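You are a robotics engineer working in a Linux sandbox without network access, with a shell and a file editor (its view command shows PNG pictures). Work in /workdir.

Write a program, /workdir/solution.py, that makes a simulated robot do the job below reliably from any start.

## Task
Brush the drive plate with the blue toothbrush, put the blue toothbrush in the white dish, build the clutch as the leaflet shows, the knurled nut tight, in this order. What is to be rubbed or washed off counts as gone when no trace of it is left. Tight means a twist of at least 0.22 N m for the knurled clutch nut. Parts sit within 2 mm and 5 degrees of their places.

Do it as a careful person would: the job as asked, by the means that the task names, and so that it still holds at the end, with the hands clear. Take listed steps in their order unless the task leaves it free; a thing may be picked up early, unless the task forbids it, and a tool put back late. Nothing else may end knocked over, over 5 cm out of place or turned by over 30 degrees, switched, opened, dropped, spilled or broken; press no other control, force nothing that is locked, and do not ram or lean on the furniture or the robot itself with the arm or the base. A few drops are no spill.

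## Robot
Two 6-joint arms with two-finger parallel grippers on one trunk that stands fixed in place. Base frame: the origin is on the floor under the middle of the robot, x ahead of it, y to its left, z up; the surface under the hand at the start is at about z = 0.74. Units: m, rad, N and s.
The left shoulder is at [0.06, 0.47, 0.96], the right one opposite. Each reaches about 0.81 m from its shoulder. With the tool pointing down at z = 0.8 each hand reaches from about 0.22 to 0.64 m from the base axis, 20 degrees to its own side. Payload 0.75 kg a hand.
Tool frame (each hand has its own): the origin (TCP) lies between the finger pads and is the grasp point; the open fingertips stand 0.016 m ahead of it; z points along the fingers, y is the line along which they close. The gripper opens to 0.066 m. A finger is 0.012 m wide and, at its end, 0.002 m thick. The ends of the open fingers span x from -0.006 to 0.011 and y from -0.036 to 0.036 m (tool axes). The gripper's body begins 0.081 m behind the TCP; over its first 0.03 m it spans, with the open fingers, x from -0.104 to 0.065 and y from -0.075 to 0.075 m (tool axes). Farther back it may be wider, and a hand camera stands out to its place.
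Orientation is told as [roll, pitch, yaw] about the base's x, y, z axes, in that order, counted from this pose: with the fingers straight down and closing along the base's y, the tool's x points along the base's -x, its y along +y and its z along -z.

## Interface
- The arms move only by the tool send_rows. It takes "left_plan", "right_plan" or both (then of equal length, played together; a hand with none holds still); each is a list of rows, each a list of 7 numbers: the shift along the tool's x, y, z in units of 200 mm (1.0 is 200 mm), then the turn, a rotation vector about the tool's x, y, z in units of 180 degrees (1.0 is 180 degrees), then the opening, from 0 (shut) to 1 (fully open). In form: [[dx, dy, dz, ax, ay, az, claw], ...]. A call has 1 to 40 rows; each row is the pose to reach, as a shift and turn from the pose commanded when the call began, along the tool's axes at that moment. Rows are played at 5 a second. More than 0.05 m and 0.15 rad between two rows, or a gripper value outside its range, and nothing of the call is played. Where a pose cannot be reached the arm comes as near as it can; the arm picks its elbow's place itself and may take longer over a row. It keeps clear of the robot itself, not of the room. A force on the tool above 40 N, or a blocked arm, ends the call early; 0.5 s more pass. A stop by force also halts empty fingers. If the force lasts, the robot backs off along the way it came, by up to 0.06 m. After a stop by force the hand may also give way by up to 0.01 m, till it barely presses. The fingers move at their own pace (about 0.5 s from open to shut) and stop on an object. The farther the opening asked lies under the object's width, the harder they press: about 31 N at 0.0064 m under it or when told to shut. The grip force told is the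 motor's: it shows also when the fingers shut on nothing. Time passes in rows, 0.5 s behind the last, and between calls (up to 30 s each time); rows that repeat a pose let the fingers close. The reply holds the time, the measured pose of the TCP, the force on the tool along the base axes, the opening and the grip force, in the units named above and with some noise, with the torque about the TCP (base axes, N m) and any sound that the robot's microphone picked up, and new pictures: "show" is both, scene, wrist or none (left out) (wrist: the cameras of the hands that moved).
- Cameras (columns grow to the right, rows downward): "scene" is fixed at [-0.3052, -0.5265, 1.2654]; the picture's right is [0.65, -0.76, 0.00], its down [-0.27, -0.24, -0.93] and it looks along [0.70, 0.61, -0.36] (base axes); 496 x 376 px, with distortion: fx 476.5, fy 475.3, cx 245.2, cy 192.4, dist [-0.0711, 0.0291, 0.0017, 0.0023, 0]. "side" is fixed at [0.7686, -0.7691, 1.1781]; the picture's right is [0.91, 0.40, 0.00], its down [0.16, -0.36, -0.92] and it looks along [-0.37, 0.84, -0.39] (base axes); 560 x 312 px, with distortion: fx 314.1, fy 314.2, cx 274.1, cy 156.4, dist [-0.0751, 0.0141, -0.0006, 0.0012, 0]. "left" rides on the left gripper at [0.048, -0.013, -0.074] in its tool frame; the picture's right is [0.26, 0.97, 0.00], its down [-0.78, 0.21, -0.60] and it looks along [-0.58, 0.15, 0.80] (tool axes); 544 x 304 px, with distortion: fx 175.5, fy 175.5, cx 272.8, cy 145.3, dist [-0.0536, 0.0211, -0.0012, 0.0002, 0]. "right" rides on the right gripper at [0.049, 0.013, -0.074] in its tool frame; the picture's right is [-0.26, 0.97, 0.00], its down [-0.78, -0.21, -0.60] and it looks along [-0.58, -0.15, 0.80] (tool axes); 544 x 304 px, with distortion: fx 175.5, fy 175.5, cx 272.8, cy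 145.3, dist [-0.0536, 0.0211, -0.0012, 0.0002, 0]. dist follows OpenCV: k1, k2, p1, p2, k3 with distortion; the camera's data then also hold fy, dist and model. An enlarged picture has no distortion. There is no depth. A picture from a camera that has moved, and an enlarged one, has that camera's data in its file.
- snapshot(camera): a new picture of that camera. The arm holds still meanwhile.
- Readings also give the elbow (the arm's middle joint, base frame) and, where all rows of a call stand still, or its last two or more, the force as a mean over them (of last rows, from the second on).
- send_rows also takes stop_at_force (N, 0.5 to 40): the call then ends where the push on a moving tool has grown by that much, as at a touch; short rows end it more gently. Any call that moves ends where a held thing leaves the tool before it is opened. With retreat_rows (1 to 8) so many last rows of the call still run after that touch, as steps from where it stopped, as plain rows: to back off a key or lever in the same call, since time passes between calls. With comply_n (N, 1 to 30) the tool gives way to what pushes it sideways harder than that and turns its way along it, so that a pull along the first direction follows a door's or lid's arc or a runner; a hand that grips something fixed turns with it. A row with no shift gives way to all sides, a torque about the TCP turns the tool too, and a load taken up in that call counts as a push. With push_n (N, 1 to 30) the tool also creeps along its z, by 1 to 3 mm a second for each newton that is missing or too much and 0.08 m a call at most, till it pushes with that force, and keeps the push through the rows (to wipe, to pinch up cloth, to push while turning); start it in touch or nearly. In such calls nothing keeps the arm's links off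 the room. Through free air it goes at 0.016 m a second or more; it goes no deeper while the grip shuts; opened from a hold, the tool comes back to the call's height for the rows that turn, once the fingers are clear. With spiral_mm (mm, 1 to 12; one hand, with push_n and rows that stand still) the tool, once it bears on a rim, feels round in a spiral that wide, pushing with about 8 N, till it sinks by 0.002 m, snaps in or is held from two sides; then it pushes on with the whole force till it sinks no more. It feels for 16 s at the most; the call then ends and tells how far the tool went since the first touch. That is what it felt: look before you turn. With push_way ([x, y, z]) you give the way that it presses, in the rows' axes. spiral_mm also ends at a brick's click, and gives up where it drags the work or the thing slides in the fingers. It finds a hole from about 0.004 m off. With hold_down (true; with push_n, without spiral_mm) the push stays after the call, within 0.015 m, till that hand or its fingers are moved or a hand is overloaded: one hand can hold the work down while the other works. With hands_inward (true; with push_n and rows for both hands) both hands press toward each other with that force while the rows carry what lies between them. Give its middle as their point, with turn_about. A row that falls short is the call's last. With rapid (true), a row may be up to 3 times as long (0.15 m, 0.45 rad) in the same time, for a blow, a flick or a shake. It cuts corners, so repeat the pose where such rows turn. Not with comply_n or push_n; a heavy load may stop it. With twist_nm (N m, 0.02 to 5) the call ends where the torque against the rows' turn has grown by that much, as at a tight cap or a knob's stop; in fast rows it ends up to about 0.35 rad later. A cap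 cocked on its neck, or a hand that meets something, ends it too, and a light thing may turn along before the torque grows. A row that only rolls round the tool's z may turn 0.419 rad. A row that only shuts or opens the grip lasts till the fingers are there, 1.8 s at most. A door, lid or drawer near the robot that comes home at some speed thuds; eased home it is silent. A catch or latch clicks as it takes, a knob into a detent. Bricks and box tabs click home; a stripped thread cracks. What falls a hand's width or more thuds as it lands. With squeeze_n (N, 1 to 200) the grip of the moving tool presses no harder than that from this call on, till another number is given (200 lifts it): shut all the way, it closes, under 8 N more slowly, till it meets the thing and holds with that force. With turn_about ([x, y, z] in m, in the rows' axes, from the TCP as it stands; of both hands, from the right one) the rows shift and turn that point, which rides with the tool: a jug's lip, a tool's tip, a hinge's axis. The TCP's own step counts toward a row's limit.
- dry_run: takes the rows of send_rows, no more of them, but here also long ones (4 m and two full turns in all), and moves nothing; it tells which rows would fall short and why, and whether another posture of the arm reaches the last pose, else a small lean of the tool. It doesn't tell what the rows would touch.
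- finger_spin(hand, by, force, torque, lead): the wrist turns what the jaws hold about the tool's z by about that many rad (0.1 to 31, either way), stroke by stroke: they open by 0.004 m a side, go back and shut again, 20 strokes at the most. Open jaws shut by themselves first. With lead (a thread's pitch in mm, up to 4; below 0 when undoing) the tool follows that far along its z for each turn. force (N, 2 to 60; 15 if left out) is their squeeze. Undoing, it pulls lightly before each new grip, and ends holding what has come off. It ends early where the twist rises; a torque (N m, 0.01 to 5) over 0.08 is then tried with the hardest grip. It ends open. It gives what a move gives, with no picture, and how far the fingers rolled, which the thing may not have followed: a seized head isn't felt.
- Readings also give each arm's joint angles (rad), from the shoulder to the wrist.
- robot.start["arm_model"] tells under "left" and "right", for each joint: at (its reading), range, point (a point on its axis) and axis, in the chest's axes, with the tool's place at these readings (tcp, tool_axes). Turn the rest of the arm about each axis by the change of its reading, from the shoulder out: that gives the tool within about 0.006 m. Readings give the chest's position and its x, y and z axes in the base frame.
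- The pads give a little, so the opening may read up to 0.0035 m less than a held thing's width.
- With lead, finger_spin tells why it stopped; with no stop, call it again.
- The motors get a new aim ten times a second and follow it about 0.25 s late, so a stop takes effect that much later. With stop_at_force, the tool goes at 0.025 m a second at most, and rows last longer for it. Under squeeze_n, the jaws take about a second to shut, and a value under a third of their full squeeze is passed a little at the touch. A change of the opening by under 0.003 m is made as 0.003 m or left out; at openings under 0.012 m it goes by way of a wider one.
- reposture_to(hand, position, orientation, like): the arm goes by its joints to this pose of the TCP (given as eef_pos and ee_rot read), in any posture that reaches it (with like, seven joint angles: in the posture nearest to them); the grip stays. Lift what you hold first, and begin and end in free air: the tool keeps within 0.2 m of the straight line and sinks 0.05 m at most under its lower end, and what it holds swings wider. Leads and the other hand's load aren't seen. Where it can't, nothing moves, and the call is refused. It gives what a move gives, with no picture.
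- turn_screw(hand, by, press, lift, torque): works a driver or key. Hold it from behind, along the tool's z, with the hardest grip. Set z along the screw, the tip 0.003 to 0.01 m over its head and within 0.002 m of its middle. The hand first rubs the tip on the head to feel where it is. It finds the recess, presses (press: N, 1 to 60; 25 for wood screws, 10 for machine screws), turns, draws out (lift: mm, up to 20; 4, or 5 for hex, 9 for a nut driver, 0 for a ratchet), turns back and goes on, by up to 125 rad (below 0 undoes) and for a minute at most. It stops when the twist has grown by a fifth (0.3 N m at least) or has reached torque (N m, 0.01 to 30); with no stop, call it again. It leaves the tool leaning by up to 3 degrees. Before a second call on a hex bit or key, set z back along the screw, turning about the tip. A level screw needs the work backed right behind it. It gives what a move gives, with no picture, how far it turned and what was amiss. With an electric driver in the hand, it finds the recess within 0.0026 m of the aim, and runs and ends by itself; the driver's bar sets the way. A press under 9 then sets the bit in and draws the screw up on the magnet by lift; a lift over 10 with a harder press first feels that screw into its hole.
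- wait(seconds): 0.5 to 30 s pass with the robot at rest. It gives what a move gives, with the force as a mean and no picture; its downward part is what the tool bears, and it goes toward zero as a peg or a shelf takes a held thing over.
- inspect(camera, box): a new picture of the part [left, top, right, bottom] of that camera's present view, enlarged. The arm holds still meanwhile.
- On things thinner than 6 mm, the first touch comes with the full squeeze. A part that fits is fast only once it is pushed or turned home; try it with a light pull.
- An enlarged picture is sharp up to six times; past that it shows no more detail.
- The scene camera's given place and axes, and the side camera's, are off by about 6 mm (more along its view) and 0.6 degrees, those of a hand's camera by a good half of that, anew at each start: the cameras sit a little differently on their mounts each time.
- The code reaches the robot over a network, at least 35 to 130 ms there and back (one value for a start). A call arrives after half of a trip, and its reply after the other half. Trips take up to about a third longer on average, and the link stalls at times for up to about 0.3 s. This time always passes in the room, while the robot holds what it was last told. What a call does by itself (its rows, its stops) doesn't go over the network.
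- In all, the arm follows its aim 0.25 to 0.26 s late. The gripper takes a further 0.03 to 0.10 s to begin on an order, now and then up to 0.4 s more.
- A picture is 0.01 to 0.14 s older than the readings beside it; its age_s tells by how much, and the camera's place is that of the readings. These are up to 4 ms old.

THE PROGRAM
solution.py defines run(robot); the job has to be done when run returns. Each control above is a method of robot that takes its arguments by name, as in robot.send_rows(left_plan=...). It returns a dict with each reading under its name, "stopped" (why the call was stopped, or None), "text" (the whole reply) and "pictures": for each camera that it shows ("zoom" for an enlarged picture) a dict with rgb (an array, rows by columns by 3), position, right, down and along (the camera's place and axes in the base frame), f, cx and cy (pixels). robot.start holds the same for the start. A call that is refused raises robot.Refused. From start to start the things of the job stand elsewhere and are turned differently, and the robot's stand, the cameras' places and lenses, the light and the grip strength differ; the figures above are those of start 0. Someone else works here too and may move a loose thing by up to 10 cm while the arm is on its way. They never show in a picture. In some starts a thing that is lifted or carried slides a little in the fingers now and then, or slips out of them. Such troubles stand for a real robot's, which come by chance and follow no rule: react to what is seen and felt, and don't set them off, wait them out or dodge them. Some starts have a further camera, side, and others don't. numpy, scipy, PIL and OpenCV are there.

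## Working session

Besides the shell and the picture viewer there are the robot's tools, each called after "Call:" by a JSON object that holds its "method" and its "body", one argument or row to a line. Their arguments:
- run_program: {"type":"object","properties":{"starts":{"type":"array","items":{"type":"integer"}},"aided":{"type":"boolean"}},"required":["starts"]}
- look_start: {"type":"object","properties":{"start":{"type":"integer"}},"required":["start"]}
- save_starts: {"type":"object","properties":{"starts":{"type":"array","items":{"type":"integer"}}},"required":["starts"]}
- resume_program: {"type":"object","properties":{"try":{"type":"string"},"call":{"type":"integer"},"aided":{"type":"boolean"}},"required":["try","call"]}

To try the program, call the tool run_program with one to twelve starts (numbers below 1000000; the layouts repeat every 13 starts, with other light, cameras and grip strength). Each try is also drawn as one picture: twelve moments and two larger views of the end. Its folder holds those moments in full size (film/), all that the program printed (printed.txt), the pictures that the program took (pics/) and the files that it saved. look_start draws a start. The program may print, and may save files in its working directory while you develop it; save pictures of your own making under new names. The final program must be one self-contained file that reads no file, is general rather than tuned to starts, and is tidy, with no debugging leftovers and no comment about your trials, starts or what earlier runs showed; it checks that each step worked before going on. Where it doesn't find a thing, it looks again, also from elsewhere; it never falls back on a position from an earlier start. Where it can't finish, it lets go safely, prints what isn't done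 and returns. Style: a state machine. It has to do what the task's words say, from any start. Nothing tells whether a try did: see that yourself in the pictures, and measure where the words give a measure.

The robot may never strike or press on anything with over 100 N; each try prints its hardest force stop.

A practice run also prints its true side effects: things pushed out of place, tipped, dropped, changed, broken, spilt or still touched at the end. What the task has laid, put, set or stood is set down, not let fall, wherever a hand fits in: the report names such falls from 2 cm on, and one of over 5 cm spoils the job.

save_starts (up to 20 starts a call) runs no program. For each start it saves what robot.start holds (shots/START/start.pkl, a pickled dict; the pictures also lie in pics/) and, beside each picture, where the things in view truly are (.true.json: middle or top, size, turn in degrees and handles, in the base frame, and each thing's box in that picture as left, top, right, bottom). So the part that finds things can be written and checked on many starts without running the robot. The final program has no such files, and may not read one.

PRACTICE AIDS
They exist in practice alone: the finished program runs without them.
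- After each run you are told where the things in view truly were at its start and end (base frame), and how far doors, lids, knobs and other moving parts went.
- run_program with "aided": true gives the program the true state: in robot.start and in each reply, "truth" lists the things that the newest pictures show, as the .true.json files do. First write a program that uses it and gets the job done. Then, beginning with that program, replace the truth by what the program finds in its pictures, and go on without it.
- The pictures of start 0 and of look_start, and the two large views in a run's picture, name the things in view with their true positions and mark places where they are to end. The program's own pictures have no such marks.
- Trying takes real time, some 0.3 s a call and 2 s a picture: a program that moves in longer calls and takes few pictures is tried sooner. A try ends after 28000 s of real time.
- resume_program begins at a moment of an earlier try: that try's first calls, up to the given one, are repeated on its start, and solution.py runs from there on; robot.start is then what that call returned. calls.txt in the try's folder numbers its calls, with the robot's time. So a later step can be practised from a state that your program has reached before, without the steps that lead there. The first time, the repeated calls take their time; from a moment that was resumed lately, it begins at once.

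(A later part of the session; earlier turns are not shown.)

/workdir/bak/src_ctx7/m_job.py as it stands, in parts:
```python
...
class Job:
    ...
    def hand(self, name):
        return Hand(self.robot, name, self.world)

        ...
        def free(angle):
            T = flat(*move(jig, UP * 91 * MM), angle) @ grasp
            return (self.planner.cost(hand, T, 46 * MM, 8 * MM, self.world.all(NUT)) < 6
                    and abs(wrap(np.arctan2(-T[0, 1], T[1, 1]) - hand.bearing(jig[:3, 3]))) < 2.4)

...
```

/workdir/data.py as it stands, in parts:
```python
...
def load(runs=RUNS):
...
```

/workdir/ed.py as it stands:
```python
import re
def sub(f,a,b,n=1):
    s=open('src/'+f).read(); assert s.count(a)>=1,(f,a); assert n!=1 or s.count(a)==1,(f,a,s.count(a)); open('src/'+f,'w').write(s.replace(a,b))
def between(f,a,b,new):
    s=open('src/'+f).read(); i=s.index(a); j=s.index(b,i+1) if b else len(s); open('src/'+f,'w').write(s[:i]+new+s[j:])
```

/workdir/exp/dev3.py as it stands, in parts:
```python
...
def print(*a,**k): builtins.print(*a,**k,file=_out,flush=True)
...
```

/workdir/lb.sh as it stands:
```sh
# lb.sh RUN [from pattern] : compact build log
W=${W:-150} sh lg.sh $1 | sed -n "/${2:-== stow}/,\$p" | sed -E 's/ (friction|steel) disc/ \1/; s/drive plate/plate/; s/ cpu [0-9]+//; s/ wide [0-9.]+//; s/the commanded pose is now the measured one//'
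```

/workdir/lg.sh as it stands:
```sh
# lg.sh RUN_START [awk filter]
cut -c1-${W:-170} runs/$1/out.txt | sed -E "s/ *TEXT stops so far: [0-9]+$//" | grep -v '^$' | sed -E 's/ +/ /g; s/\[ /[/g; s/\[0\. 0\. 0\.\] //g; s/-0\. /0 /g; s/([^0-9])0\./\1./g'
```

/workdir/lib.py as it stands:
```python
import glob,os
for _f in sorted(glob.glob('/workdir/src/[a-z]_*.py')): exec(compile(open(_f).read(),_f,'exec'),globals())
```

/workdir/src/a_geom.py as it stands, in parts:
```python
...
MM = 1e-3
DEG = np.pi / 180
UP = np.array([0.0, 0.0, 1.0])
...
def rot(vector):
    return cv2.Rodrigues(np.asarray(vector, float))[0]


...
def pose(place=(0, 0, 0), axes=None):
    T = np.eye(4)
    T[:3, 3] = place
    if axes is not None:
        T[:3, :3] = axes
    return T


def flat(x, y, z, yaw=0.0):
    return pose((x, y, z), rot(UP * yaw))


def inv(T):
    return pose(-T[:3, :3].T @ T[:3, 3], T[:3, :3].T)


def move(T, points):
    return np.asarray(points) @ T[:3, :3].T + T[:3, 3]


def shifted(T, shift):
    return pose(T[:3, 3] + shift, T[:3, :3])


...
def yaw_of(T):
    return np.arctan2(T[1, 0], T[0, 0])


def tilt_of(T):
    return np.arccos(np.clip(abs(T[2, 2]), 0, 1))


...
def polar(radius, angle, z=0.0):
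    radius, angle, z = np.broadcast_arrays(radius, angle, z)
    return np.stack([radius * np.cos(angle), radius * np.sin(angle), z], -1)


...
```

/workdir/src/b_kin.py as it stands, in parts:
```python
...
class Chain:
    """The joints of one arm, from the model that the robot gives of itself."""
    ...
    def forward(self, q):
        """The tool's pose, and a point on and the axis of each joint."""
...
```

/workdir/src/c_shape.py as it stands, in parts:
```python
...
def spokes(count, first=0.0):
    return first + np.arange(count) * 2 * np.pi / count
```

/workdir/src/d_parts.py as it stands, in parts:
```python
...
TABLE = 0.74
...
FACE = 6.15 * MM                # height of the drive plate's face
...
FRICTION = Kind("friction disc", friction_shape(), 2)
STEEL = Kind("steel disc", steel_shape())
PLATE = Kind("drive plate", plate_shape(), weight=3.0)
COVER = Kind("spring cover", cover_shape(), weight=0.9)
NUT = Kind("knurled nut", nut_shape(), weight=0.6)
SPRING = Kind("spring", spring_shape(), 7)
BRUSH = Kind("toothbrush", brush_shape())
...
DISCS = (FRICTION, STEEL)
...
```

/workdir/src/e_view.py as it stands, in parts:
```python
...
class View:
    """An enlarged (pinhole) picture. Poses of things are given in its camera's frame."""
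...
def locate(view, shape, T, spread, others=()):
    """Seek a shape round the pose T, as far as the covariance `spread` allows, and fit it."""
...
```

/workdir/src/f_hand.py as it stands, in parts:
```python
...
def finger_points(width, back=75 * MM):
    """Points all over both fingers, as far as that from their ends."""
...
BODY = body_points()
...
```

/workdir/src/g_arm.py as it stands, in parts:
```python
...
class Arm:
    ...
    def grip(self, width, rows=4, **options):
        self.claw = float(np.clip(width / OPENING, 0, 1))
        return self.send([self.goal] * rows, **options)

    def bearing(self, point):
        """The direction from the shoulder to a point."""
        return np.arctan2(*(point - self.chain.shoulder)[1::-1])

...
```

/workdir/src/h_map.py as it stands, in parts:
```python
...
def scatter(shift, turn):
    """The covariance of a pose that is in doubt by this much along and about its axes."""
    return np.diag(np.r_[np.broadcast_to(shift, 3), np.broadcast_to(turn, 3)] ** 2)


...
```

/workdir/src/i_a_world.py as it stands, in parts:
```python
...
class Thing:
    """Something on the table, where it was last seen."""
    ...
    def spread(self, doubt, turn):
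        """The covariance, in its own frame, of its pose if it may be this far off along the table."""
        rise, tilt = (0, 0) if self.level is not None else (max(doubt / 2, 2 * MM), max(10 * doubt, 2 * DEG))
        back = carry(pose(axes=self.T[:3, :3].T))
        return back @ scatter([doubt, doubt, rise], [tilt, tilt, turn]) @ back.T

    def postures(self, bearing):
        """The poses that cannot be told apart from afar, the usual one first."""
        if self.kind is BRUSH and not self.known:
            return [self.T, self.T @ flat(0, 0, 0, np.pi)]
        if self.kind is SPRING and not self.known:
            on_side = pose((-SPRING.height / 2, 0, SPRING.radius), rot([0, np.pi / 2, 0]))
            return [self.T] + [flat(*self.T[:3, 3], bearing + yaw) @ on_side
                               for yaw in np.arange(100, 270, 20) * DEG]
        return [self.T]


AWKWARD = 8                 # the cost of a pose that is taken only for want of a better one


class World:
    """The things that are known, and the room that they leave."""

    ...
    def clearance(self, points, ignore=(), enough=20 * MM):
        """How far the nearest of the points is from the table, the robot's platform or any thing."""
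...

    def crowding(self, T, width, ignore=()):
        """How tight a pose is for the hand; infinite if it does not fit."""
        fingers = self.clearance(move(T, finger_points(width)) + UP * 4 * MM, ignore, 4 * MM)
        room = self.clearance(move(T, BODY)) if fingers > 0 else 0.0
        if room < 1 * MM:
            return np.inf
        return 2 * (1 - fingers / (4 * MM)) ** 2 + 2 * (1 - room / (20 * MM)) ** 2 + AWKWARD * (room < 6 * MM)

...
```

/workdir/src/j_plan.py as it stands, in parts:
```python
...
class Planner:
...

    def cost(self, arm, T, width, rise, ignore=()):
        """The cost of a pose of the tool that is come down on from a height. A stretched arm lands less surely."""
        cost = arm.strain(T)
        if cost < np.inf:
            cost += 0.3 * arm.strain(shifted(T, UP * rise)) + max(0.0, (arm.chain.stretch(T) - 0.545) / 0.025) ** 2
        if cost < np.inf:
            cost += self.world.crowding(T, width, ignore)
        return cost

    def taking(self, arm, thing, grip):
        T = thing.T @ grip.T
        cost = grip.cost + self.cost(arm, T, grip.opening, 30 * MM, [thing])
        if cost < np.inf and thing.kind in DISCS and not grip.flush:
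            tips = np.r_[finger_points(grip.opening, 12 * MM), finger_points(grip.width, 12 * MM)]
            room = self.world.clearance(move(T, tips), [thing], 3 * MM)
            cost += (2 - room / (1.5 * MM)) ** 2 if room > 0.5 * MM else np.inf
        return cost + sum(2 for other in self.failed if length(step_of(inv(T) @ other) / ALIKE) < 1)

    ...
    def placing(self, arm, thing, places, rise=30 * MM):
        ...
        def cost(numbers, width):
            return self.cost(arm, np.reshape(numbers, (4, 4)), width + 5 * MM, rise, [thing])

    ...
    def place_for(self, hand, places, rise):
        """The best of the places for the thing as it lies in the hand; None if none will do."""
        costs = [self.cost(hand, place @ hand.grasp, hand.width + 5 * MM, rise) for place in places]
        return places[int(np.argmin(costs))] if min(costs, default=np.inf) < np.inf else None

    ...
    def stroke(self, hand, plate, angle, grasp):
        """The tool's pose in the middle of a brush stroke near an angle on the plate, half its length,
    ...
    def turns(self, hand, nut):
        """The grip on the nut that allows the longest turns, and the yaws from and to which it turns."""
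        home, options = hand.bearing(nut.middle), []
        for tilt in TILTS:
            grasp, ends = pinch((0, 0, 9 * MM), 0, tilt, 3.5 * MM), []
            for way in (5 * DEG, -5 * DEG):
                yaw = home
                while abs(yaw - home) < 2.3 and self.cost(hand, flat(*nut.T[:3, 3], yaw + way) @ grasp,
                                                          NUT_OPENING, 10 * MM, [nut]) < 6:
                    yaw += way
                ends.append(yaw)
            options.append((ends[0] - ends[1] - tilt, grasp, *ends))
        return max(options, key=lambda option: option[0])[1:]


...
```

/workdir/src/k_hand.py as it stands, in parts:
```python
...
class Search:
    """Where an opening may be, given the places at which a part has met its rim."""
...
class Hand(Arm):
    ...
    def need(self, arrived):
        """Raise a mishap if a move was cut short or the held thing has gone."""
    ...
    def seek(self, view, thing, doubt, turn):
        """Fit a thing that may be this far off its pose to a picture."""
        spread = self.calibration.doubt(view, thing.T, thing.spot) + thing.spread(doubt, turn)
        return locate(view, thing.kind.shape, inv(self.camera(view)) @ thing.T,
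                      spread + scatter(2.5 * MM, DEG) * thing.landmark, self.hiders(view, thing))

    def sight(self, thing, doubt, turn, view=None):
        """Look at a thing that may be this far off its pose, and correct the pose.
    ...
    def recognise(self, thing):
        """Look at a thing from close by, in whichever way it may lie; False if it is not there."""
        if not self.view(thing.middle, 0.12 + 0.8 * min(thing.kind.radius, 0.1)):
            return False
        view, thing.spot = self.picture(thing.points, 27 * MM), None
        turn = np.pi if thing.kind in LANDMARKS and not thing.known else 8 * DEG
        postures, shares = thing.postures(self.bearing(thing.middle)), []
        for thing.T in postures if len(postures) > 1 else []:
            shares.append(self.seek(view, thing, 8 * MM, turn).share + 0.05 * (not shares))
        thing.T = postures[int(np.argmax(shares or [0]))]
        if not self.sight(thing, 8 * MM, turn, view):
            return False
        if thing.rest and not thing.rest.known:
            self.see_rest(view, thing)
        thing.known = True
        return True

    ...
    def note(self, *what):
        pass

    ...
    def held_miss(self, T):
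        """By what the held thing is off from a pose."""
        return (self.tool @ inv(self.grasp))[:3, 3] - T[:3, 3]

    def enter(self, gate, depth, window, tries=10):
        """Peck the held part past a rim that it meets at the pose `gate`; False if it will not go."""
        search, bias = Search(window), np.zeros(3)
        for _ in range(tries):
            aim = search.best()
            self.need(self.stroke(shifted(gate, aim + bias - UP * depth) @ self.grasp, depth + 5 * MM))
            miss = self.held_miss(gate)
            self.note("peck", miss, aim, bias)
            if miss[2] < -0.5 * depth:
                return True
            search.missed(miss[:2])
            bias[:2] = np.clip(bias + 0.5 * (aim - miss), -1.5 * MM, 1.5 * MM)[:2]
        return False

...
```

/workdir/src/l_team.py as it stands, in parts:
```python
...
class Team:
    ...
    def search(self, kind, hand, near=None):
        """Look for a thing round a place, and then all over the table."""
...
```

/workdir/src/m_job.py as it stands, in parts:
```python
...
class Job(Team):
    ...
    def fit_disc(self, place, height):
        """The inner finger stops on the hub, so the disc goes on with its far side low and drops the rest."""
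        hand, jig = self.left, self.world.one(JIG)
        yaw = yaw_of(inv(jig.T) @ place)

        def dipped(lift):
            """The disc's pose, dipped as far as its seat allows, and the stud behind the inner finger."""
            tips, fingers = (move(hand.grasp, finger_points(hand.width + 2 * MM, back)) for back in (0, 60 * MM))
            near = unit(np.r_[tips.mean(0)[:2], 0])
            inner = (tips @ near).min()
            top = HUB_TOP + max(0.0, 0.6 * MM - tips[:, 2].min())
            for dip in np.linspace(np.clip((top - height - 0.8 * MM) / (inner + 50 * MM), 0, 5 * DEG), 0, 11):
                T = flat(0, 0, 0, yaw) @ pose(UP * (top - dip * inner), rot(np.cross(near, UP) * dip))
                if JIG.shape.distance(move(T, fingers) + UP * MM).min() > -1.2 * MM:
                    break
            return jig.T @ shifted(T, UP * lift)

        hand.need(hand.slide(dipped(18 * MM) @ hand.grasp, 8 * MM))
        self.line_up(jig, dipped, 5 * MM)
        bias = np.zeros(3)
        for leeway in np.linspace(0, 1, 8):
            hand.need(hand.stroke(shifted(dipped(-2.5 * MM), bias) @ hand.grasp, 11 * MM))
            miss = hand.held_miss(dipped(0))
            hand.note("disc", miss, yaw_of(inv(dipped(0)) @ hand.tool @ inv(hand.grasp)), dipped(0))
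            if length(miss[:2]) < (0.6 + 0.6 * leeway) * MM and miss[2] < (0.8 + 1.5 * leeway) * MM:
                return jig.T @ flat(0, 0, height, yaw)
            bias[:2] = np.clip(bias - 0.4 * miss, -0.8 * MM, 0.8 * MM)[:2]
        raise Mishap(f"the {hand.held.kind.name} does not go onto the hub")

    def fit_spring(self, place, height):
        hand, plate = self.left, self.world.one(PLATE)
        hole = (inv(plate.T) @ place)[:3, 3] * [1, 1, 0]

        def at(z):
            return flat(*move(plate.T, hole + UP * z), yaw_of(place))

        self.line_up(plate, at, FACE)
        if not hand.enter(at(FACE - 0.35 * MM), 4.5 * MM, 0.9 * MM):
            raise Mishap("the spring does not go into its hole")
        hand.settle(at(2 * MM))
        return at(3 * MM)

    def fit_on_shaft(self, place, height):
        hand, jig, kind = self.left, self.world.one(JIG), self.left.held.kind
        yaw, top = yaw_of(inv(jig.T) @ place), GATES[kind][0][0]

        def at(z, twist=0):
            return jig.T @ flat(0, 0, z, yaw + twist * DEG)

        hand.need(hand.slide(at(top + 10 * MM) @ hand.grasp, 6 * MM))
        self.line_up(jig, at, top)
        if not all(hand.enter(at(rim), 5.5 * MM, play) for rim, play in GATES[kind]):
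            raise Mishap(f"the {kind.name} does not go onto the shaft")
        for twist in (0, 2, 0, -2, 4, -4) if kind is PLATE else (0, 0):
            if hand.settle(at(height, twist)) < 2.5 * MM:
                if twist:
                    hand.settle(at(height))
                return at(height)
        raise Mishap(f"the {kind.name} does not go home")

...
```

```bash
cd /workdir && W=130 sh lb.sh 031_start40 '== stow' | grep -n -E 'Trouble|== (give|finish)' | head; W=130 sh lb.sh 031_start40 '== stow' | tail -75 | cut -c1-125
```

```text
198:Trouble: the spring does not go into its hole.
258:Trouble: the spring does not go into its hole.
276:Trouble: the spring does not go into its hole.
294:Trouble: the spring does not go into its hole.
328:Trouble: the spring does not go into its hole.
346:Trouble: the spring does not go into its hole.
364:Trouble: the spring does not go into its hole.
389:== give_up t=1883 
390:== finish t=1883 
 166 sight plate .62 46 [-.4 . -.2 . .1 -.5] T(620,71,69) d[-1 -2 0] y-90/-90 t0
 peck [1.9 -1.2 .8] [.7 -.5 4.1] w10.2
 peck [. .1 -.1] [-1. .6 . ] [-5.1 3.9 4.7] w10.2
 peck [0 -1.7 -.3] [-.2 -.2 . ] [-1. .6 . ] [-.1 -.2 4.3] w10.2
 peck [-.8 -.6 .3] [-.2 . . ] [-1.1 1.3 . ] [-2.8 1.2 4.1] w10.2
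 peck [-.7 .1 .4] [.2 .4 . ] [-.8 1.5 . ] [-7.4 2.8 6. ] w10.2
 peck [2.7 .2 .7] [.6 .2 . ] [-.3 1.5 . ] [.3 -.8 3.6] w10.2
 peck [1.3 .6 .6] [.6 .2 . ] [-1.3 1.5 . ] [. -.8 3.4] w10.2
 peck [-.2 0 .1] [.4 -.2 . ] [-1.5 1.3 . ] [-2.4 .9 3.8] w10.2
 peck [1.2 1.2 1. ] [. 1.2 . ] [-1.2 1.2 . ] [-1.2 .6 5. ] w10.2
 peck [.6 -1. .3] [.6 -.6 . ] [-1.5 1.2 . ] [.7 -.9 5. ] w10.2
Trouble: the spring does not go into its hole.
== recover t=1740 
 167 hold spring .88 47 [. .2 -.1 -.4 -.8 -.1] w10.2 T(651,44,108) d[-2 -2 0] y-59/-75 t1
== fit_part t=1743 spring
 place t45 h -9 s.582
 168 hold spring .92 24 [-.3 .6 -.5 -.1 -.3 -.2] w10.2 T(649,46,89) d[-1 -1 0] y-59/-75 t1
 169 hold spring .73 5 [-.4 .4 -.3 0 -.1 -.1] w10.2 T(649,44,73) d[-1 -1 0] y-59/-75 t0
 170 sight plate .63 48 [.1 .1 .2 . .1 -.7] T(620,71,69) d[-1 -2 0] y-91/-91 t0
 peck [2.5 -.4 .4] [1.8 -.7 5.6] w10.2
 peck [-1.4 -.7 -1.3] [-1.2 .2 . ] [2. -1.5 3.5] w10.2
 peck [-1. -.3 -.8] [-.5 .5 . ] [2.1 -1.6 3.6] w10.2
 peck [-1. -.5 -1.1] [.2 . . ] [0 .7 . ] [1.4 -1.7 3.5] w10.2
 peck [.3 1.1 .4] [.2 .2 . ] [.6 .9 . ] [-4.6 4.5 5.7] w10.2
 peck [-.6 -.7 -1.6] [.4 -.2 . ] [.5 .5 . ] [-5.3 2.6 5.5] w10.2
 peck [.3 -1.4 -2. ] [.4 . . ] [1. .7 . ] [-4.3 2.3 7. ] w10.2
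 peck [2.6 -.5 .5] [.4 . . ] [1. 1.4 . ] [-.7 .8 5.3] w10.2
 peck [-.4 -.4 -1.1] [.4 . . ] [-.1 1.5 . ] [.5 -.4 4.1] w10.2
 peck [1.1 .9 .7] [.4 .2 . ] [.3 1.5 . ] [-3.9 1.9 5.3] w10.2
Trouble: the spring does not go into its hole.
== recover t=1782 
 171 hold spring .87 46 [-.6 .2 -.1 -.1 -.1 .1] w10.2 T(648,48,103) d[-1 -1 0] y-58/-74 t1
== fit_part t=1784 spring
 place t45 h -9 s.582
 172 hold spring .94 30 [. .6 -.3 .1 . -.3] w10.2 T(649,46,87) d[-2 -1 0] y-59/-75 t0
 173 hold spring 1.00 5 [-.5 .3 -.2 0 0 .1] w10.2 T(650,44,75) d[-2 -1 0] y-59/-75 t0
 174 sight plate .59 47 [0 -.4 .1 . .1 -.8] T(620,71,69) d[-1 -2 0] y-92/-92 t0
 peck [2.9 -1.9 .3] [1.2 -1.3 5.1] w10.2
 peck [-.8 0 -.4] [-1.5 .9 . ] [-.6 .5 3.4] w10.2
 peck [1.7 1.9 .5] [.2 . . ] [-1. 1. .] [-.9 .3 3.5] w10.2
 peck [-.2 -1.1 -2.1] [.2 . . ] [-1.5 . . ] [1.6 -.8 5.4] w10.2
 peck [-.7 -1. -2. ] [.2 .2 . ] [-1.3 .6 . ] [2.1 -1.8 3.2] w10.2
 peck [-.5 . -1. ] [.4 .2 . ] [-.8 1.2 . ] [-3.6 2. 4.3] w10.2
 peck [1.9 -.4 .3] [.6 .2 . ] [-.4 1.3 . ] [.5 .2 4.1] w10.2
 peck [1.1 .4 .4] [.4 .4 . ] [-1.1 1.5 . ] [1.8 -.4 4.6] w10.2
 peck [-1.6 -.2 -1. ] [.2 .4 . ] [-1.4 1.5 . ] [-5.7 2. 4.9] w10.2
 peck [2. 1.5 .4] [.2 .4 . ] [-.5 1.5 . ] [-2.3 1.9 4.3] w10.2
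Trouble: the spring does not go into its hole.
== recover t=1830 
 175 hold spring .82 43 [-.4 .4 0 -.1 -.3 .4] w10.2 T(650,46,103) d[-2 -2 0] y-59/-75 t0
== fit_part t=1833 spring
 place t45 h -9 s.582
== put_down t=1833 
 place t45 h 95 s.529
 176 hold spring .85 45 [-1. -.4 0 .1 .3 -.2] w10.2 T(549,428,28) d[0 -3 0] y74/59 t2
 set [.1 -.1 -.1] [-4.1 1.4 3.1] w10.2
== take_part t=1848 spring
 177 sight spring .98 80 [.6 . -.3 0 . . ] T(550,432,11) d[0 -2 0] y75/60 t0
 cost 5.8== shift t=1854 
 shiftplan left spring c inf False
 shiftplan right spring c inf False
 grip left t45 h 95 s.526 w10 
 178 sight spring .88 82 [1.1 1.6 -.7 . 0 .2] T(550,432,11) d[0 0 -1] y75/60 t0
 take [.2 -.9 .2] [-4.7 .4 2.5] w26.0
 closed [1.5 -.9 -.1] [3.7 -1.9 .7] w10.2
 179 hold spring .86 49 [-1.6 -.6 .5 2. -3. .4] w10.2 T(549,433,45) d[0 -2 0] y75/60 t1
== fit_part t=1872 spring
 place False
== put_down t=1872 
 place t42 h 94 s.519
 180 hold spring .87 48 [-.1 -.8 . .2 -.2 0 ] w10.2 T(549,433,29) d[1 -2 0] y74/60 t4
 set [-.9 0 . ] [-7.3 2.2 3.4] w10.2
== give_up t=1883 
== finish t=1883 
Not done: build the clutch; tighten the nut.
```

```bash
cd /workdir && cat > pk.sh <<'E'
# pk.sh RUN : one line per fit_part
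for r in "$@"; do echo $r; W=200 sh lb.sh $r '== stow' | python3 -c "
import sys,re
cur=None
for l in sys.stdin:
    l=l.strip()
    if l.startswith('== fit_part'): print(); print(l[12:],end=' '); cur=1
    elif l.startswith('== take_part') or l.startswith('== tighten'): cur=None
    elif l.startswith('Trouble'): print('!!'+l[8:40],end=' ')
    elif cur and l.startswith('place'): print(l[6:],end=' ')
    elif cur and l.split()[0] in('peck','settle','disc'): print(l[0]+re.search(r'\[[^\]]*\]',l).group(0) if l[0]!='d' else 'd['+' '.join('%.1f'%float(x) for x in re.search(r'\[([^\]]*)\]',l).group(1).replace('. ','.0 ').split())+']'+l.split('dip')[1][:4],end='')
" | cut -c1-${C:-210}; done
E
sh pk.sh 031_start40 | head -14; sh pk.sh 031_start42 031_start45
```

```text
031_start40

t=736 friction t40 h 33 s.557 d[0.4 -0.7 -3.2] 5.0d[0.1 0.3 -2.3] 5.0
t=883 steel t40 h -22 s.553 d[0.1 -0.3 0.2] 5.0
t=938 friction t35 h -6 s.566 d[1.4 -1.7 1.3] 3.3d[0.2 -0.4 0.3] 3.3
t=1091 plate t40 h 5 s.561 p[.5 -.3 -4.3]p[-.6 -.8 -4.6]s[-.2 -.8 . ]
t=1161 spring t31 h 7 s.551 p[2.6 .2 . ]p[-.6 .1 -3. ]s[.1 -.4 .8]
t=1221 spring t31 h 4 s.555 p[-.8 .2 -3.1]s[-.7 .2 .7]
t=1269 spring t35 h -6 s.560 p[.2 -.2 -2.9]s[.5 -.3 .9]
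t=1322 spring t36 h 3 s.566 p[1.6 -2.4 .3]p[1.1 -2.3 . ]p[-1.2 .1 -2.2]p[2.2 -.6 .2]p[. -.6 .2]p[-1.2 -.1 -.7]p[.7 -.6 .2]p[-.6 .3 -.6]p[1.1 1.8 .1]p[-.2 -.3 -.6]!! the spring does not go into its 
t=1375 spring t36 h 3 s.566 p[2.2 -.2 .4]p[-.5 -.4 -2.8]s[0 -.7 1.2]
t=1425 spring t52 h 24 s.566 p[.7 -.9 -.6]p[.8 .4 .1]p[1.3 -1. .1]p[-1.5 .5 -3.4]s[-1. .3 .4]
t=1493 spring t45 h -9 s.582 p[.9 -1.7 .2]p[-.2 -.5 -.2]p[-.9 .4 0 ]p[2.6 -.1 .5]p[-.8 -.1 .2]p[1.5 .4 .5]p[-1.3 .8 .7]p[.8 .2 0 ]p[.3 -.2 -.3]p[.5 1.3 .6]!! the spring does not go into its 
t=1547 spring t45 h -9 s.583 p[1.2 -1.6 .6]p[-.8 .2 .1]p[.3 .4 . ]p[.2 -.5 -.7]p[.5 -.5 . ]p[-.7 -.2 0 ]p[.1 .7 .3]p[1.5 .1 .5]p[0 -.3 -.2]p[-1.4 .5 .6]!! the spring does not go into its 
031_start42
!! the spring is out of reach. !! the spring is out of reach. !! the spring is out of reach. !! the spring is out of reach. 
t=723 friction t25 h -16 s.546 d[-0.9 -0.2 0.1] 5.0d[0.8 -1.1 -0.1] 5.0d[0.4 -0.4 -0.2] 5.0
t=880 steel t40 h 38 s.545 d[0.7 -0.1 0.4] 5.0d[1.3 0.4 0.6] 5.0d[0.7 0.6 0.6] 5.0d[0.4 -0.2 0.2] 5.0
t=955 friction t18 h 30 s.545 d[0.8 0.1 -0.6] 2.3d[-0.4 -1.0 0.3] 2.3d[-1.0 -0.0 0.1] 2.3d[-0.5 0.8 -0.1] 2.3d[-0.5 1.3 -0.8] 2.3d[-0.4 -0.7 0.1] 2.3!! the friction does not sit in it !! the fingers missed the 
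t=1058 friction t 1 h 79 s.583 d[0.1 -2.0 -0.0] 1.8d[-1.2 -0.4 0.1] 1.8d[0.7 0.1 0.0] 1.8
t=1207 plate t25 h -25 s.546 p[.1 .4 -6. ]p[-1.1 -.2 -4.3]s[. -.3 .1]
t=1260 spring t46 h -43 s.547 p[1. -1.9 .7]p[-.6 .7 -2.3]s[.6 -.5 1.4]
t=1321 spring t19 h 3 s.526 p[1.2 -.8 -1.1]p[. -.6 -2.7]s[.6 -.8 .3]
t=1372 spring t10 h 6 s.554 p[-.1 .5 -3.3]s[-.1 .5 .4]
t=1427 spring t17 h -7 s.550 p[-.1 -.1 -3.3]s[-.1 -.1 .5]
t=1484 spring t18 h 1 s.558 p[.4 -.6 -3. ]s[.6 -.6 .8]
t=1541 spring t30 h 23 s.546 p[1.1 -.1 -2.7]s[1.4 -.3 1.1]
t=1592 spring t30 h -10 s.556 p[1.4 -.5 -3. ]s[1.4 -.6 .8]
t=1646 spring cover t25 h 5 s.537 p[-.2 -1. -4.4]s[.3 -1. .1]
t=1699 knurled nut t25 h 5 s.539 p[. -.1 -5.2]s[.1 -.1 -.3]
031_start45

t=664 friction t10 h 0 s.500 d[0.5 -0.8 -1.1] 5.0d[-0.1 0.0 -1.3] 5.0
t=709 steel t50 h 103 s.551 d[0.6 -0.9 0.8] 5.0d[0.6 -0.3 0.8] 5.0
t=758 friction t10 h -8 s.507 d[0.7 -0.5 -0.2] 3.5d[0.1 -0.5 0.0] 3.5
t=810 plate t 0 h -63 s.538 p[-.8 -.4 -5.5]p[-.3 -1.1 -4.7]s[. -.8 -.4]
t=872 spring t25 h -37 s.495 p[.6 -1. -3.1]s[.8 -1.1 .6]
t=913 spring t10 h -5 s.542 p[-.7 .1 -3.5]s[-.7 .1 .3]
t=951 spring t 0 h -2 s.508 p[. -.5 -4.1]s[.1 -.5 -.4]
t=991 spring t 0 h -6 s.506 p[.5 0 -3.8]s[.5 0 0 ]
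t=1041 spring t 0 h -0 s.531 p[.7 -1.1 -3.8]s[.7 -1. -.4]
t=1098 spring t 0 h -9 s.532 p[.4 -.5 -3.6]s[.5 -.5 -.1]
t=1148 spring t10 h -16 s.527 p[-.1 -.4 -3. ]s[.2 -.5 .6]
t=1200 spring cover t 0 h -4 s.541 p[.2 .8 -5.3]s[.2 .8 -.3]
t=1259 knurled nut t 0 h -4 s.545 p[-.1 0 -5.2]s[-.2 0 -.3]
```

```bash
cd /workdir && W=150 sh lg.sh 031_start43 | grep -E '^==|Trouble|stock|TEXT' | cut -c1-330 | sed -E 's/ cpu [0-9]+//' | head -48 | tr '\n' ';' | sed 's/== //g'; grep stock runs/031_start43/out.txt
```

```text
calibrate_left t=0 ; stock True jig(467,158) leafle(673,169) dish(421,-239) toothb(375,-139) disc r(538,513) fricti(538,513) disc r(490,331) fricti(490,331) disc r(549,-;calibrate_right t=98 ;survey t=207 ; stock True jig(473,167) drive (350,2) leafle(679,180) dish(438,-242) toothb(387,-131) disc r(537,523) fricti(537,523) disc r(492,340) fricti(492,340;take_brush t=207 ;rub t=257 ;rub t=293 ;rub t=354 ;rub t=398 ;rub t=454 ;rub t=485 ;search t=490 ;rub t=586 ;rub t=626 ;inspect_plate t=671 ;stow t=688 ;clear_jig t=714 ;take_part t=714 friction disc;fit_part t=743 friction disc; TEXT stopped in row 6 (left hand): the held thing left the tool; the commanded pose is now the measured one;Trouble: the friction disc slipped out of the hand.;recover t=746 ;take_part t=749 friction disc;search t=751 ;Trouble: the friction disc is not where it was.;recover t=765 ;take_part t=766 friction disc;search t=769 ;Trouble: no friction disc is to be found.;recover t=900 ;take_part t=900 friction disc;fit_part t=937 friction disc;check_seat t=977 ;take_part t=977 steel disc;fit_part t=1002 steel disc; TEXT stopped in row 10 (left hand): the held thing left the tool; the commanded pose is now the measured one;Trouble: the steel disc slipped out of the hand.;recover t=1005 ;take_part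 t=1008 steel disc;fit_part t=1031 steel disc;check_seat t=1075 ;take_part t=1075 friction disc;search t=1075 ;Trouble: no friction disc is to be found.;recover t=1174 ;take_part t=1174 friction disc;search t=1174 ;  stock True jig(467,158) leafle(673,169) dish(421,-239) toothb(375,-139) disc r(538,513) fricti(538,513) disc r(490,331) fricti(490,331) disc r(549,-34) steel (549,-34) spring(288,171) drive (337,-7) knurle(384,298) spring(331,376) spring(609,150) spring(555,427) spring(615,84) spring(331,435) spring(534,49) spring(592,309)
  stock True jig(473,167) drive (350,2) leafle(679,180) dish(438,-242) toothb(387,-131) disc r(537,523) fricti(537,523) disc r(492,340) fricti(492,340) disc r(561,-25) steel (561,-25) spring(294,177) knurle(387,306) spring(333,382) spring(616,162) spring(331,441) spring(555,438) spring(595,321) spring(543,58) spring(624,96)
```

```bash
cd /workdir && W=130 sh lb.sh 031_start43 '== clear_jig' | head -32;  W=130 sh lb.sh 031_start42 '== clear_jig' | head -12; W=130 sh lb.sh 031_start42 't=955' | head -42; python3 - <<'E'
import pickle,numpy as np
from lib import *
np.set_printoptions(precision=0,suppress=True,linewidth=190)
for r,h in(('031_start43','left'),('024_start104','left'),('026_start24','right')):
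    D=pickle.load(open(f'runs/{r}/log.pkl','rb')); ch=Chain(D['start']['arm_model'][h],np.array(D['start']['chest position']).round(2))
    M=[m for m in D['moves'] if m['hand']==h]
    for a,b,m in zip(M,M[1:],M[2:]):
        if not m['ok'] and m['held']: print(r,m['t'],m['held'],m['by'],[(x['t'],ch.forward(x['q'])[0][:3,3]*1e3) for x in (a,b,m)])
E
```

```text
== clear_jig t=714 
== take_part t=714 friction
 67 sight friction .96 253 [-.1 -.2 1.7 -.7 -.1 -7.4] T(534,527,16) d[3 -3 1] y-98/-7 t0
 68 sight disc rest .66 63 [1.3 .4 . 0 .1 -1.5] 
 cost .3 grip left t10 h -19 s.460 w24 
 69 sight friction .93 163 [.5 -.7 .4 0 .3 .2] T(534,527,16) d[4 -4 1] y-98/-7 t0
 take [-3.7 -1.7 -3.3] [-4.7 -.5 1.3] w35.0
 take [-.2 0 .8] [-2.3 -.7 2.4] w35.0
 closed [2.1 .2 1. ] [4.6 .4 -1. ] w23.3
 70 hold friction .88 128 [1.9 .5 .1 .1 -.4 -.2] w23.3 T(535,528,49) d[5 -4 0] y-97/-7 t1
== fit_part t=743 friction
 place t10 h -13 s.490
 TEXT stopped in row 6 (left hand): the held thing left the tool; 
Trouble: the friction slipped out of the hand.
== recover t=746 
== take_part t=749 friction
 71 sight friction .24 56 [-24.4 30.7 -3.2 .7 3.7 15.5] T(547,491,13) d[-12 -13 0] y-96/0 t12
== search t=751 
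 73 sight friction .50 129 [2.8 -1.4 -1.9 3.6 2.8 -6. ] T(547,491,13) d[5 -3 1] y-96/-6 t12
 cost .4 grip left t10 h 41 s.494 w24 
 74 sight friction .41 81 [-.8 .2 -6. 3. 2.2 -.6] T(547,491,13) d[4 -3 -3] y-96/-7 t12
Trouble: the friction is not where it was.
== recover t=765 
== take_part t=766 friction
 75 sight friction .40 106 [-1. .7 -2. 1.7 1.3 -2.9] T(547,491,13) d[4 -3 1] y-96/-9 t12
== search t=769 
 77 sight friction .32 84 [5.2 .8 4.9 1.9 .8 -3.5] T(547,491,13) d[6 -1 -6] y-96/-3 t12
 82 sight friction .36 97 [3.3 4.8 4.6 2.1 1.3 -9.5] T(547,491,13) d[7 2 -7] y-96/-9 t12
 92 sight friction .40 104 [.5 2. -1.8 1.9 1.2 -7. ] T(547,491,13) d[4 -3 1] y-96/-7 t12
Trouble: no friction is to be found.
== recover t=900 
== take_part t=900 friction
== clear_jig t=685 
== shift t=685 
 shiftplan left spring c inf False
 shiftplan right spring c inf False
Trouble: the spring is out of reach.
== recover t=685 
== clear_jig t=687 
== shift t=687 
 shiftplan left spring c inf False
 shiftplan right spring c inf False
Trouble: the spring is out of reach.
== recover t=687 
== fit_part t=955 friction
 place t18 h 30 s.545
 86 hold friction .88 130 [.1 -.1 -.3 -.2 .1 .1] w23.4 T(572,121,118) d[1 1 -1] y-89/1 t0
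 87 hold friction .93 138 [-.3 -.5 -.2 .2 0 -.1] w23.4 T(570,119,65) d[1 1 0] y-90/0 t2
 88 sight jig .88 78 [-.2 .5 .1 -.1 -.1 .2] 
 disc [.82 .06 -.57] yaw -.1 dip 2.3 [1.1 .1 2.6]
 disc [-.37 -1.02 .26] yaw -.2 dip 2.3 [-.3 .7 5. ]
 disc [-1.04 -.03 .07] yaw .0 dip 2.3 [-5.6 4.2 5. ]
 disc [-.47 .85 -.07] yaw -.2 dip 2.3 [-1.4 1.1 6.7]
 disc [-.5 1.33 -.76] yaw -.0 dip 2.3 [-2.7 2.5 5.1]
 disc [-.43 -.66 .05] yaw -.1 dip 2.3 [-2.4 1.4 5.3]
== check_seat t=997 
 89 sight friction .98 176 [-.9 -.4 2. 1.3 -2.7 .2] T(568,120,56) d[2 0 0] y-90/1 t3
 90 sight friction .92 229 [-.7 -.6 1.7 .7 -2.6 -.1] T(568,120,56) d[2 0 -1] y-90/0 t3
 91 sight friction .96 231 [-1.2 -.5 1.6 .7 -2.5 0 ] T(568,120,56) d[1 0 -1] y-90/1 t3
Trouble: the friction does not sit in its place.
== recover t=1006 
== take_part t=1007 friction
 92 sight friction .95 239 [.6 -.1 . -.2 -.3 -.1] T(568,120,56) d[2 0 -1] y-90/0 t3
 cost 10.3== shift t=1012 
 shiftplan left friction c inf False
 shiftplan right friction c inf False
 grip left t 3 h -52 s.581 w24 flush
 93 sight friction .99 200 [.1 .5 .2 -.1 .1 0 ] T(568,120,56) d[2 1 0] y-90/0 t3
 take [1. -.7 2.7] [-.1 -.4 8.4] w34.5
 closed [2.2 -1.6 3. ] [1.8 -1.3 7.6] w18.9
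Trouble: the fingers missed the friction.
== recover t=1034 
== take_part t=1036 friction
 94 sight friction .92 231 [-8.9 -1.7 .9 .3 -1.3 -2.2] T(560,118,56) d[1 1 0] y-92/-2 t4
 cost 7.7== shift t=1039 
 shiftplan left friction c inf False
 shiftplan right friction c inf False
 grip left t 4 h 77 s.563 w24 flush
 95 sight friction .94 160 [-.2 -.6 . .6 .3 .3] T(560,118,56) d[1 0 0] y-92/-1 t4
 take [. -1.1 1.2] [1.3 . 7.8] w34.5
 closed [-.3 -1.5 .7] [-2.4 2.3 4.8] w22.8
 96 hold friction .95 138 [.4 -.4 .5 -.5 -.8 .2] w22.8 T(559,119,87) d[1 0 0] y-92/-1 t4
== fit_part t=1058 friction
 place t 1 h 79 s.583
 97 hold friction .96 139 [-.1 -.5 -.1 .1 .2 -.1] w22.8 T(570,120,66) d[1 0 -1] y-90/0 t1
 98 sight jig .82 76 [.9 .1 -.6 .2 -.3 -.1] 
031_start43 745.7 friction disc fit_part [(740.8, array([542., 564., 771.])), (742.7, array([541., 565., 804.])), (745.7, array([558., 483., 819.]))]
031_start43 1005.2 steel disc fit_part [(999.5, array([554.,   6., 774.])), (1001.6, array([552.,  11., 801.])), (1005.2, array([509.,  98., 834.]))]
024_start104 1154.7 friction disc fit_part [(1150.3, array([514., 629., 768.])), (1152.3, array([512., 628., 797.])), (1154.7, array([535., 577., 808.]))]
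026_start24 260.6 toothbrush take [(256.4, array([ 479., -110.,  771.])), (258.1, array([ 478., -111.,  770.])), (260.6, array([ 476., -112.,  799.]))]
```

```bash
cd /workdir
cat > e1.py <<'E'
from ed import *
between('i_a_world.py','    def crowding(self','        room = self.clearance(move(T, BODY))','''    def crowding(self, T, width, thing):
        """How tight a pose is for the hand that is at a thing; infinite if it does not fit.
        At a disc, the fingertips come right down on what lies below."""
        points = move(T, finger_points(width)) + UP * (4 if thing.kind in DISCS else 0.5) * MM
        fingers = self.clearance(points, [thing], 4 * MM)
''')
sub('j_plan.py','def cost(self, arm, T, width, rise, ignore=()):','def cost(self, arm, T, width, rise, thing):')
sub('j_plan.py','crowding(T, width, ignore)','crowding(T, width, thing)')
sub('j_plan.py','grip.opening, 30 * MM, [thing])','grip.opening, 30 * MM, thing)')
sub('j_plan.py','rise, [thing])','rise, thing)')
sub('j_plan.py','hand.width + 5 * MM, rise) for place','hand.width + 5 * MM, rise, hand.held) for place')
sub('j_plan.py','10 * MM, [nut])','10 * MM, nut)')
between('j_plan.py','        if cost < np.inf and thing.kind in DISCS and not','        return cost + sum(2','''        if cost < np.inf and thing.kind in DISCS:
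            tips = np.r_[finger_points(grip.opening, 12 * MM), finger_points(grip.width, 12 * MM)]
            room = self.world.clearance(move(T, tips) + UP * 2.5 * MM * grip.flush, [thing], 3 * MM)
            cost += (2 - room / (1.5 * MM)) ** 2 if room > 0.5 * MM else np.inf
''')
between('k_hand.py','    def enter(self','            search.missed','''    def enter(self, gate, depth, window):
        """Peck the held part that deep past a rim that it meets at the pose `gate`; False if it will not go."""
        search, bias = Search(window), np.zeros(3)
        for _ in range(12):
            aim = search.best()
            self.need(self.stroke(shifted(gate, aim + bias - UP * (depth + 2.7 * MM)) @ self.grasp, depth + 8 * MM))
            miss = self.held_miss(gate)
            self.note("peck", miss, aim, bias)
            if miss[2] < -depth:
                return True
''')
sub('m_job.py','hand.enter(at(FACE - 0.35 * MM), 4.5 * MM, 0.9 * MM)','hand.enter(at(FACE), 1.9 * MM, 0.9 * MM)')
sub('m_job.py','hand.enter(at(rim), 5.5 * MM, play)','hand.enter(at(rim), 2.8 * MM, play)')
sub('m_job.py','shifted(dipped(-2.5 * MM), bias) @ hand.grasp, 11 * MM','shifted(dipped(-1 * MM), bias) @ hand.grasp, 10 * MM')
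sub('m_job.py','(0.6 + 0.6 * leeway)','(0.5 + 0.6 * leeway)')
between('i_a_world.py','    def postures(self','AWKWARD = 8','''    def postures(self, bearing):
        """The other ways in which the thing may lie at its place, with their levels."""
        ground = flat(*self.T[:3, 3], yaw_of(self.T))
        if self.kind is BRUSH:
            return [] if self.known else [(self.T @ flat(0, 0, 0, np.pi), self.level)]
        if self.kind is SPRING:
            on_side = pose((-SPRING.height / 2, 0, SPRING.radius), rot([0, np.pi / 2, 0]))
            return [(flat(*self.T[:3, 3], bearing + yaw) @ on_side, self.level)
                    for yaw in np.arange(100, 270, 20) * DEG if not self.known]
        if self.kind in (*DISCS, PLATE, COVER, NUT):
            ground[2, 3] = max(ground[2, 3], TABLE + 0.2 * self.kind.radius)
            return [(ground @ pose(axes=rot(lean)), None) for lean in np.r_[[[0, 0, 0]], polar(0.2, spokes(6))]]
        return []


''')
between('k_hand.py','        postures, shares = thing.postures','        if not self.sight(thing, 8 * MM, turn, view)','''        best = self.seek(view, thing, 8 * MM, turn).share + 0.05, thing.T, thing.level
        for thing.T, thing.level in thing.postures(self.bearing(thing.middle)) if best[0] < 0.8 or not thing.landmark else []:
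            share = self.seek(view, thing, 8 * MM, turn).share - 0.07 * (thing.level is None)
            best = (share, thing.T, thing.level) if share > best[0] else best
        _, thing.T, thing.level = best
''')
sub('k_hand.py','''        if thing.rest and not thing.rest.known:''','''        if thing.rest and not thing.rest.known and thing.level:''')
E
python3 e1.py; cat > t20.py <<'E'
# replay recognise on logged pictures
from lib import *
import pickle,sys,time
np.set_printoptions(precision=1,suppress=True,linewidth=190)
D=pickle.load(open('runs/031_start43/log.pkl','rb'))['log']
for i in (73,75,127,149,153,177,111):
    l=D[i]; kind=STEEL if 'steel' in l['tag'] else FRICTION
    v=View(dict(rgb=l['rgb'],f=l['f'],cx=l['c'][0],cy=l['c'][1],right=l['told'][:3,0],down=l['told'][:3,1],along=l['told'][:3,2],position=l['told'][:3,3])); v.free=np.unpackbits(l['free'])[:v.free.size].reshape(v.free.shape)
    th=Thing(kind,l['prior']); out=[]; t=time.time()
    for T,lev in [(th.T,None)]+th.postures(0):
        th.T,th.level=T,lev; f=locate(v,kind.shape,inv(l['cam'])@T,th.spread(8*MM,np.pi)+scatter(.5*MM,.3*DEG)); out.append('%.2f/%.0f'%(f.share,tilt_of(l['cam']@f.T)/DEG))
    print(i,' '.join(out),'%.1fs'%(time.time()-t))
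E
python3 t20.py
```

```text
73 0.97/12 0.97/12 0.97/12 0.97/12 0.97/12 0.97/12 0.97/12 0.97/12 3.6s
75 0.99/12 0.99/12 0.99/12 0.99/12 0.99/12 0.98/12 0.98/12 0.98/12 3.8s
127 0.96/12 0.96/12 0.96/12 0.96/12 0.96/12 0.96/12 0.97/12 0.96/12 4.5s
149 0.98/12 0.98/12 0.98/12 0.98/12 0.98/12 0.98/12 0.98/12 0.98/12 4.6s
153 0.97/12 0.97/12 0.97/12 0.97/12 0.97/12 0.97/12 0.97/12 0.97/12 4.6s
177 0.98/12 0.98/12 0.97/12 0.98/12 0.98/12 0.98/12 0.98/12 0.97/12 4.3s
111 0.95/11 0.95/11 0.96/11 0.95/11 0.96/11 0.33/14 0.95/11 0.96/11 3.5s
```

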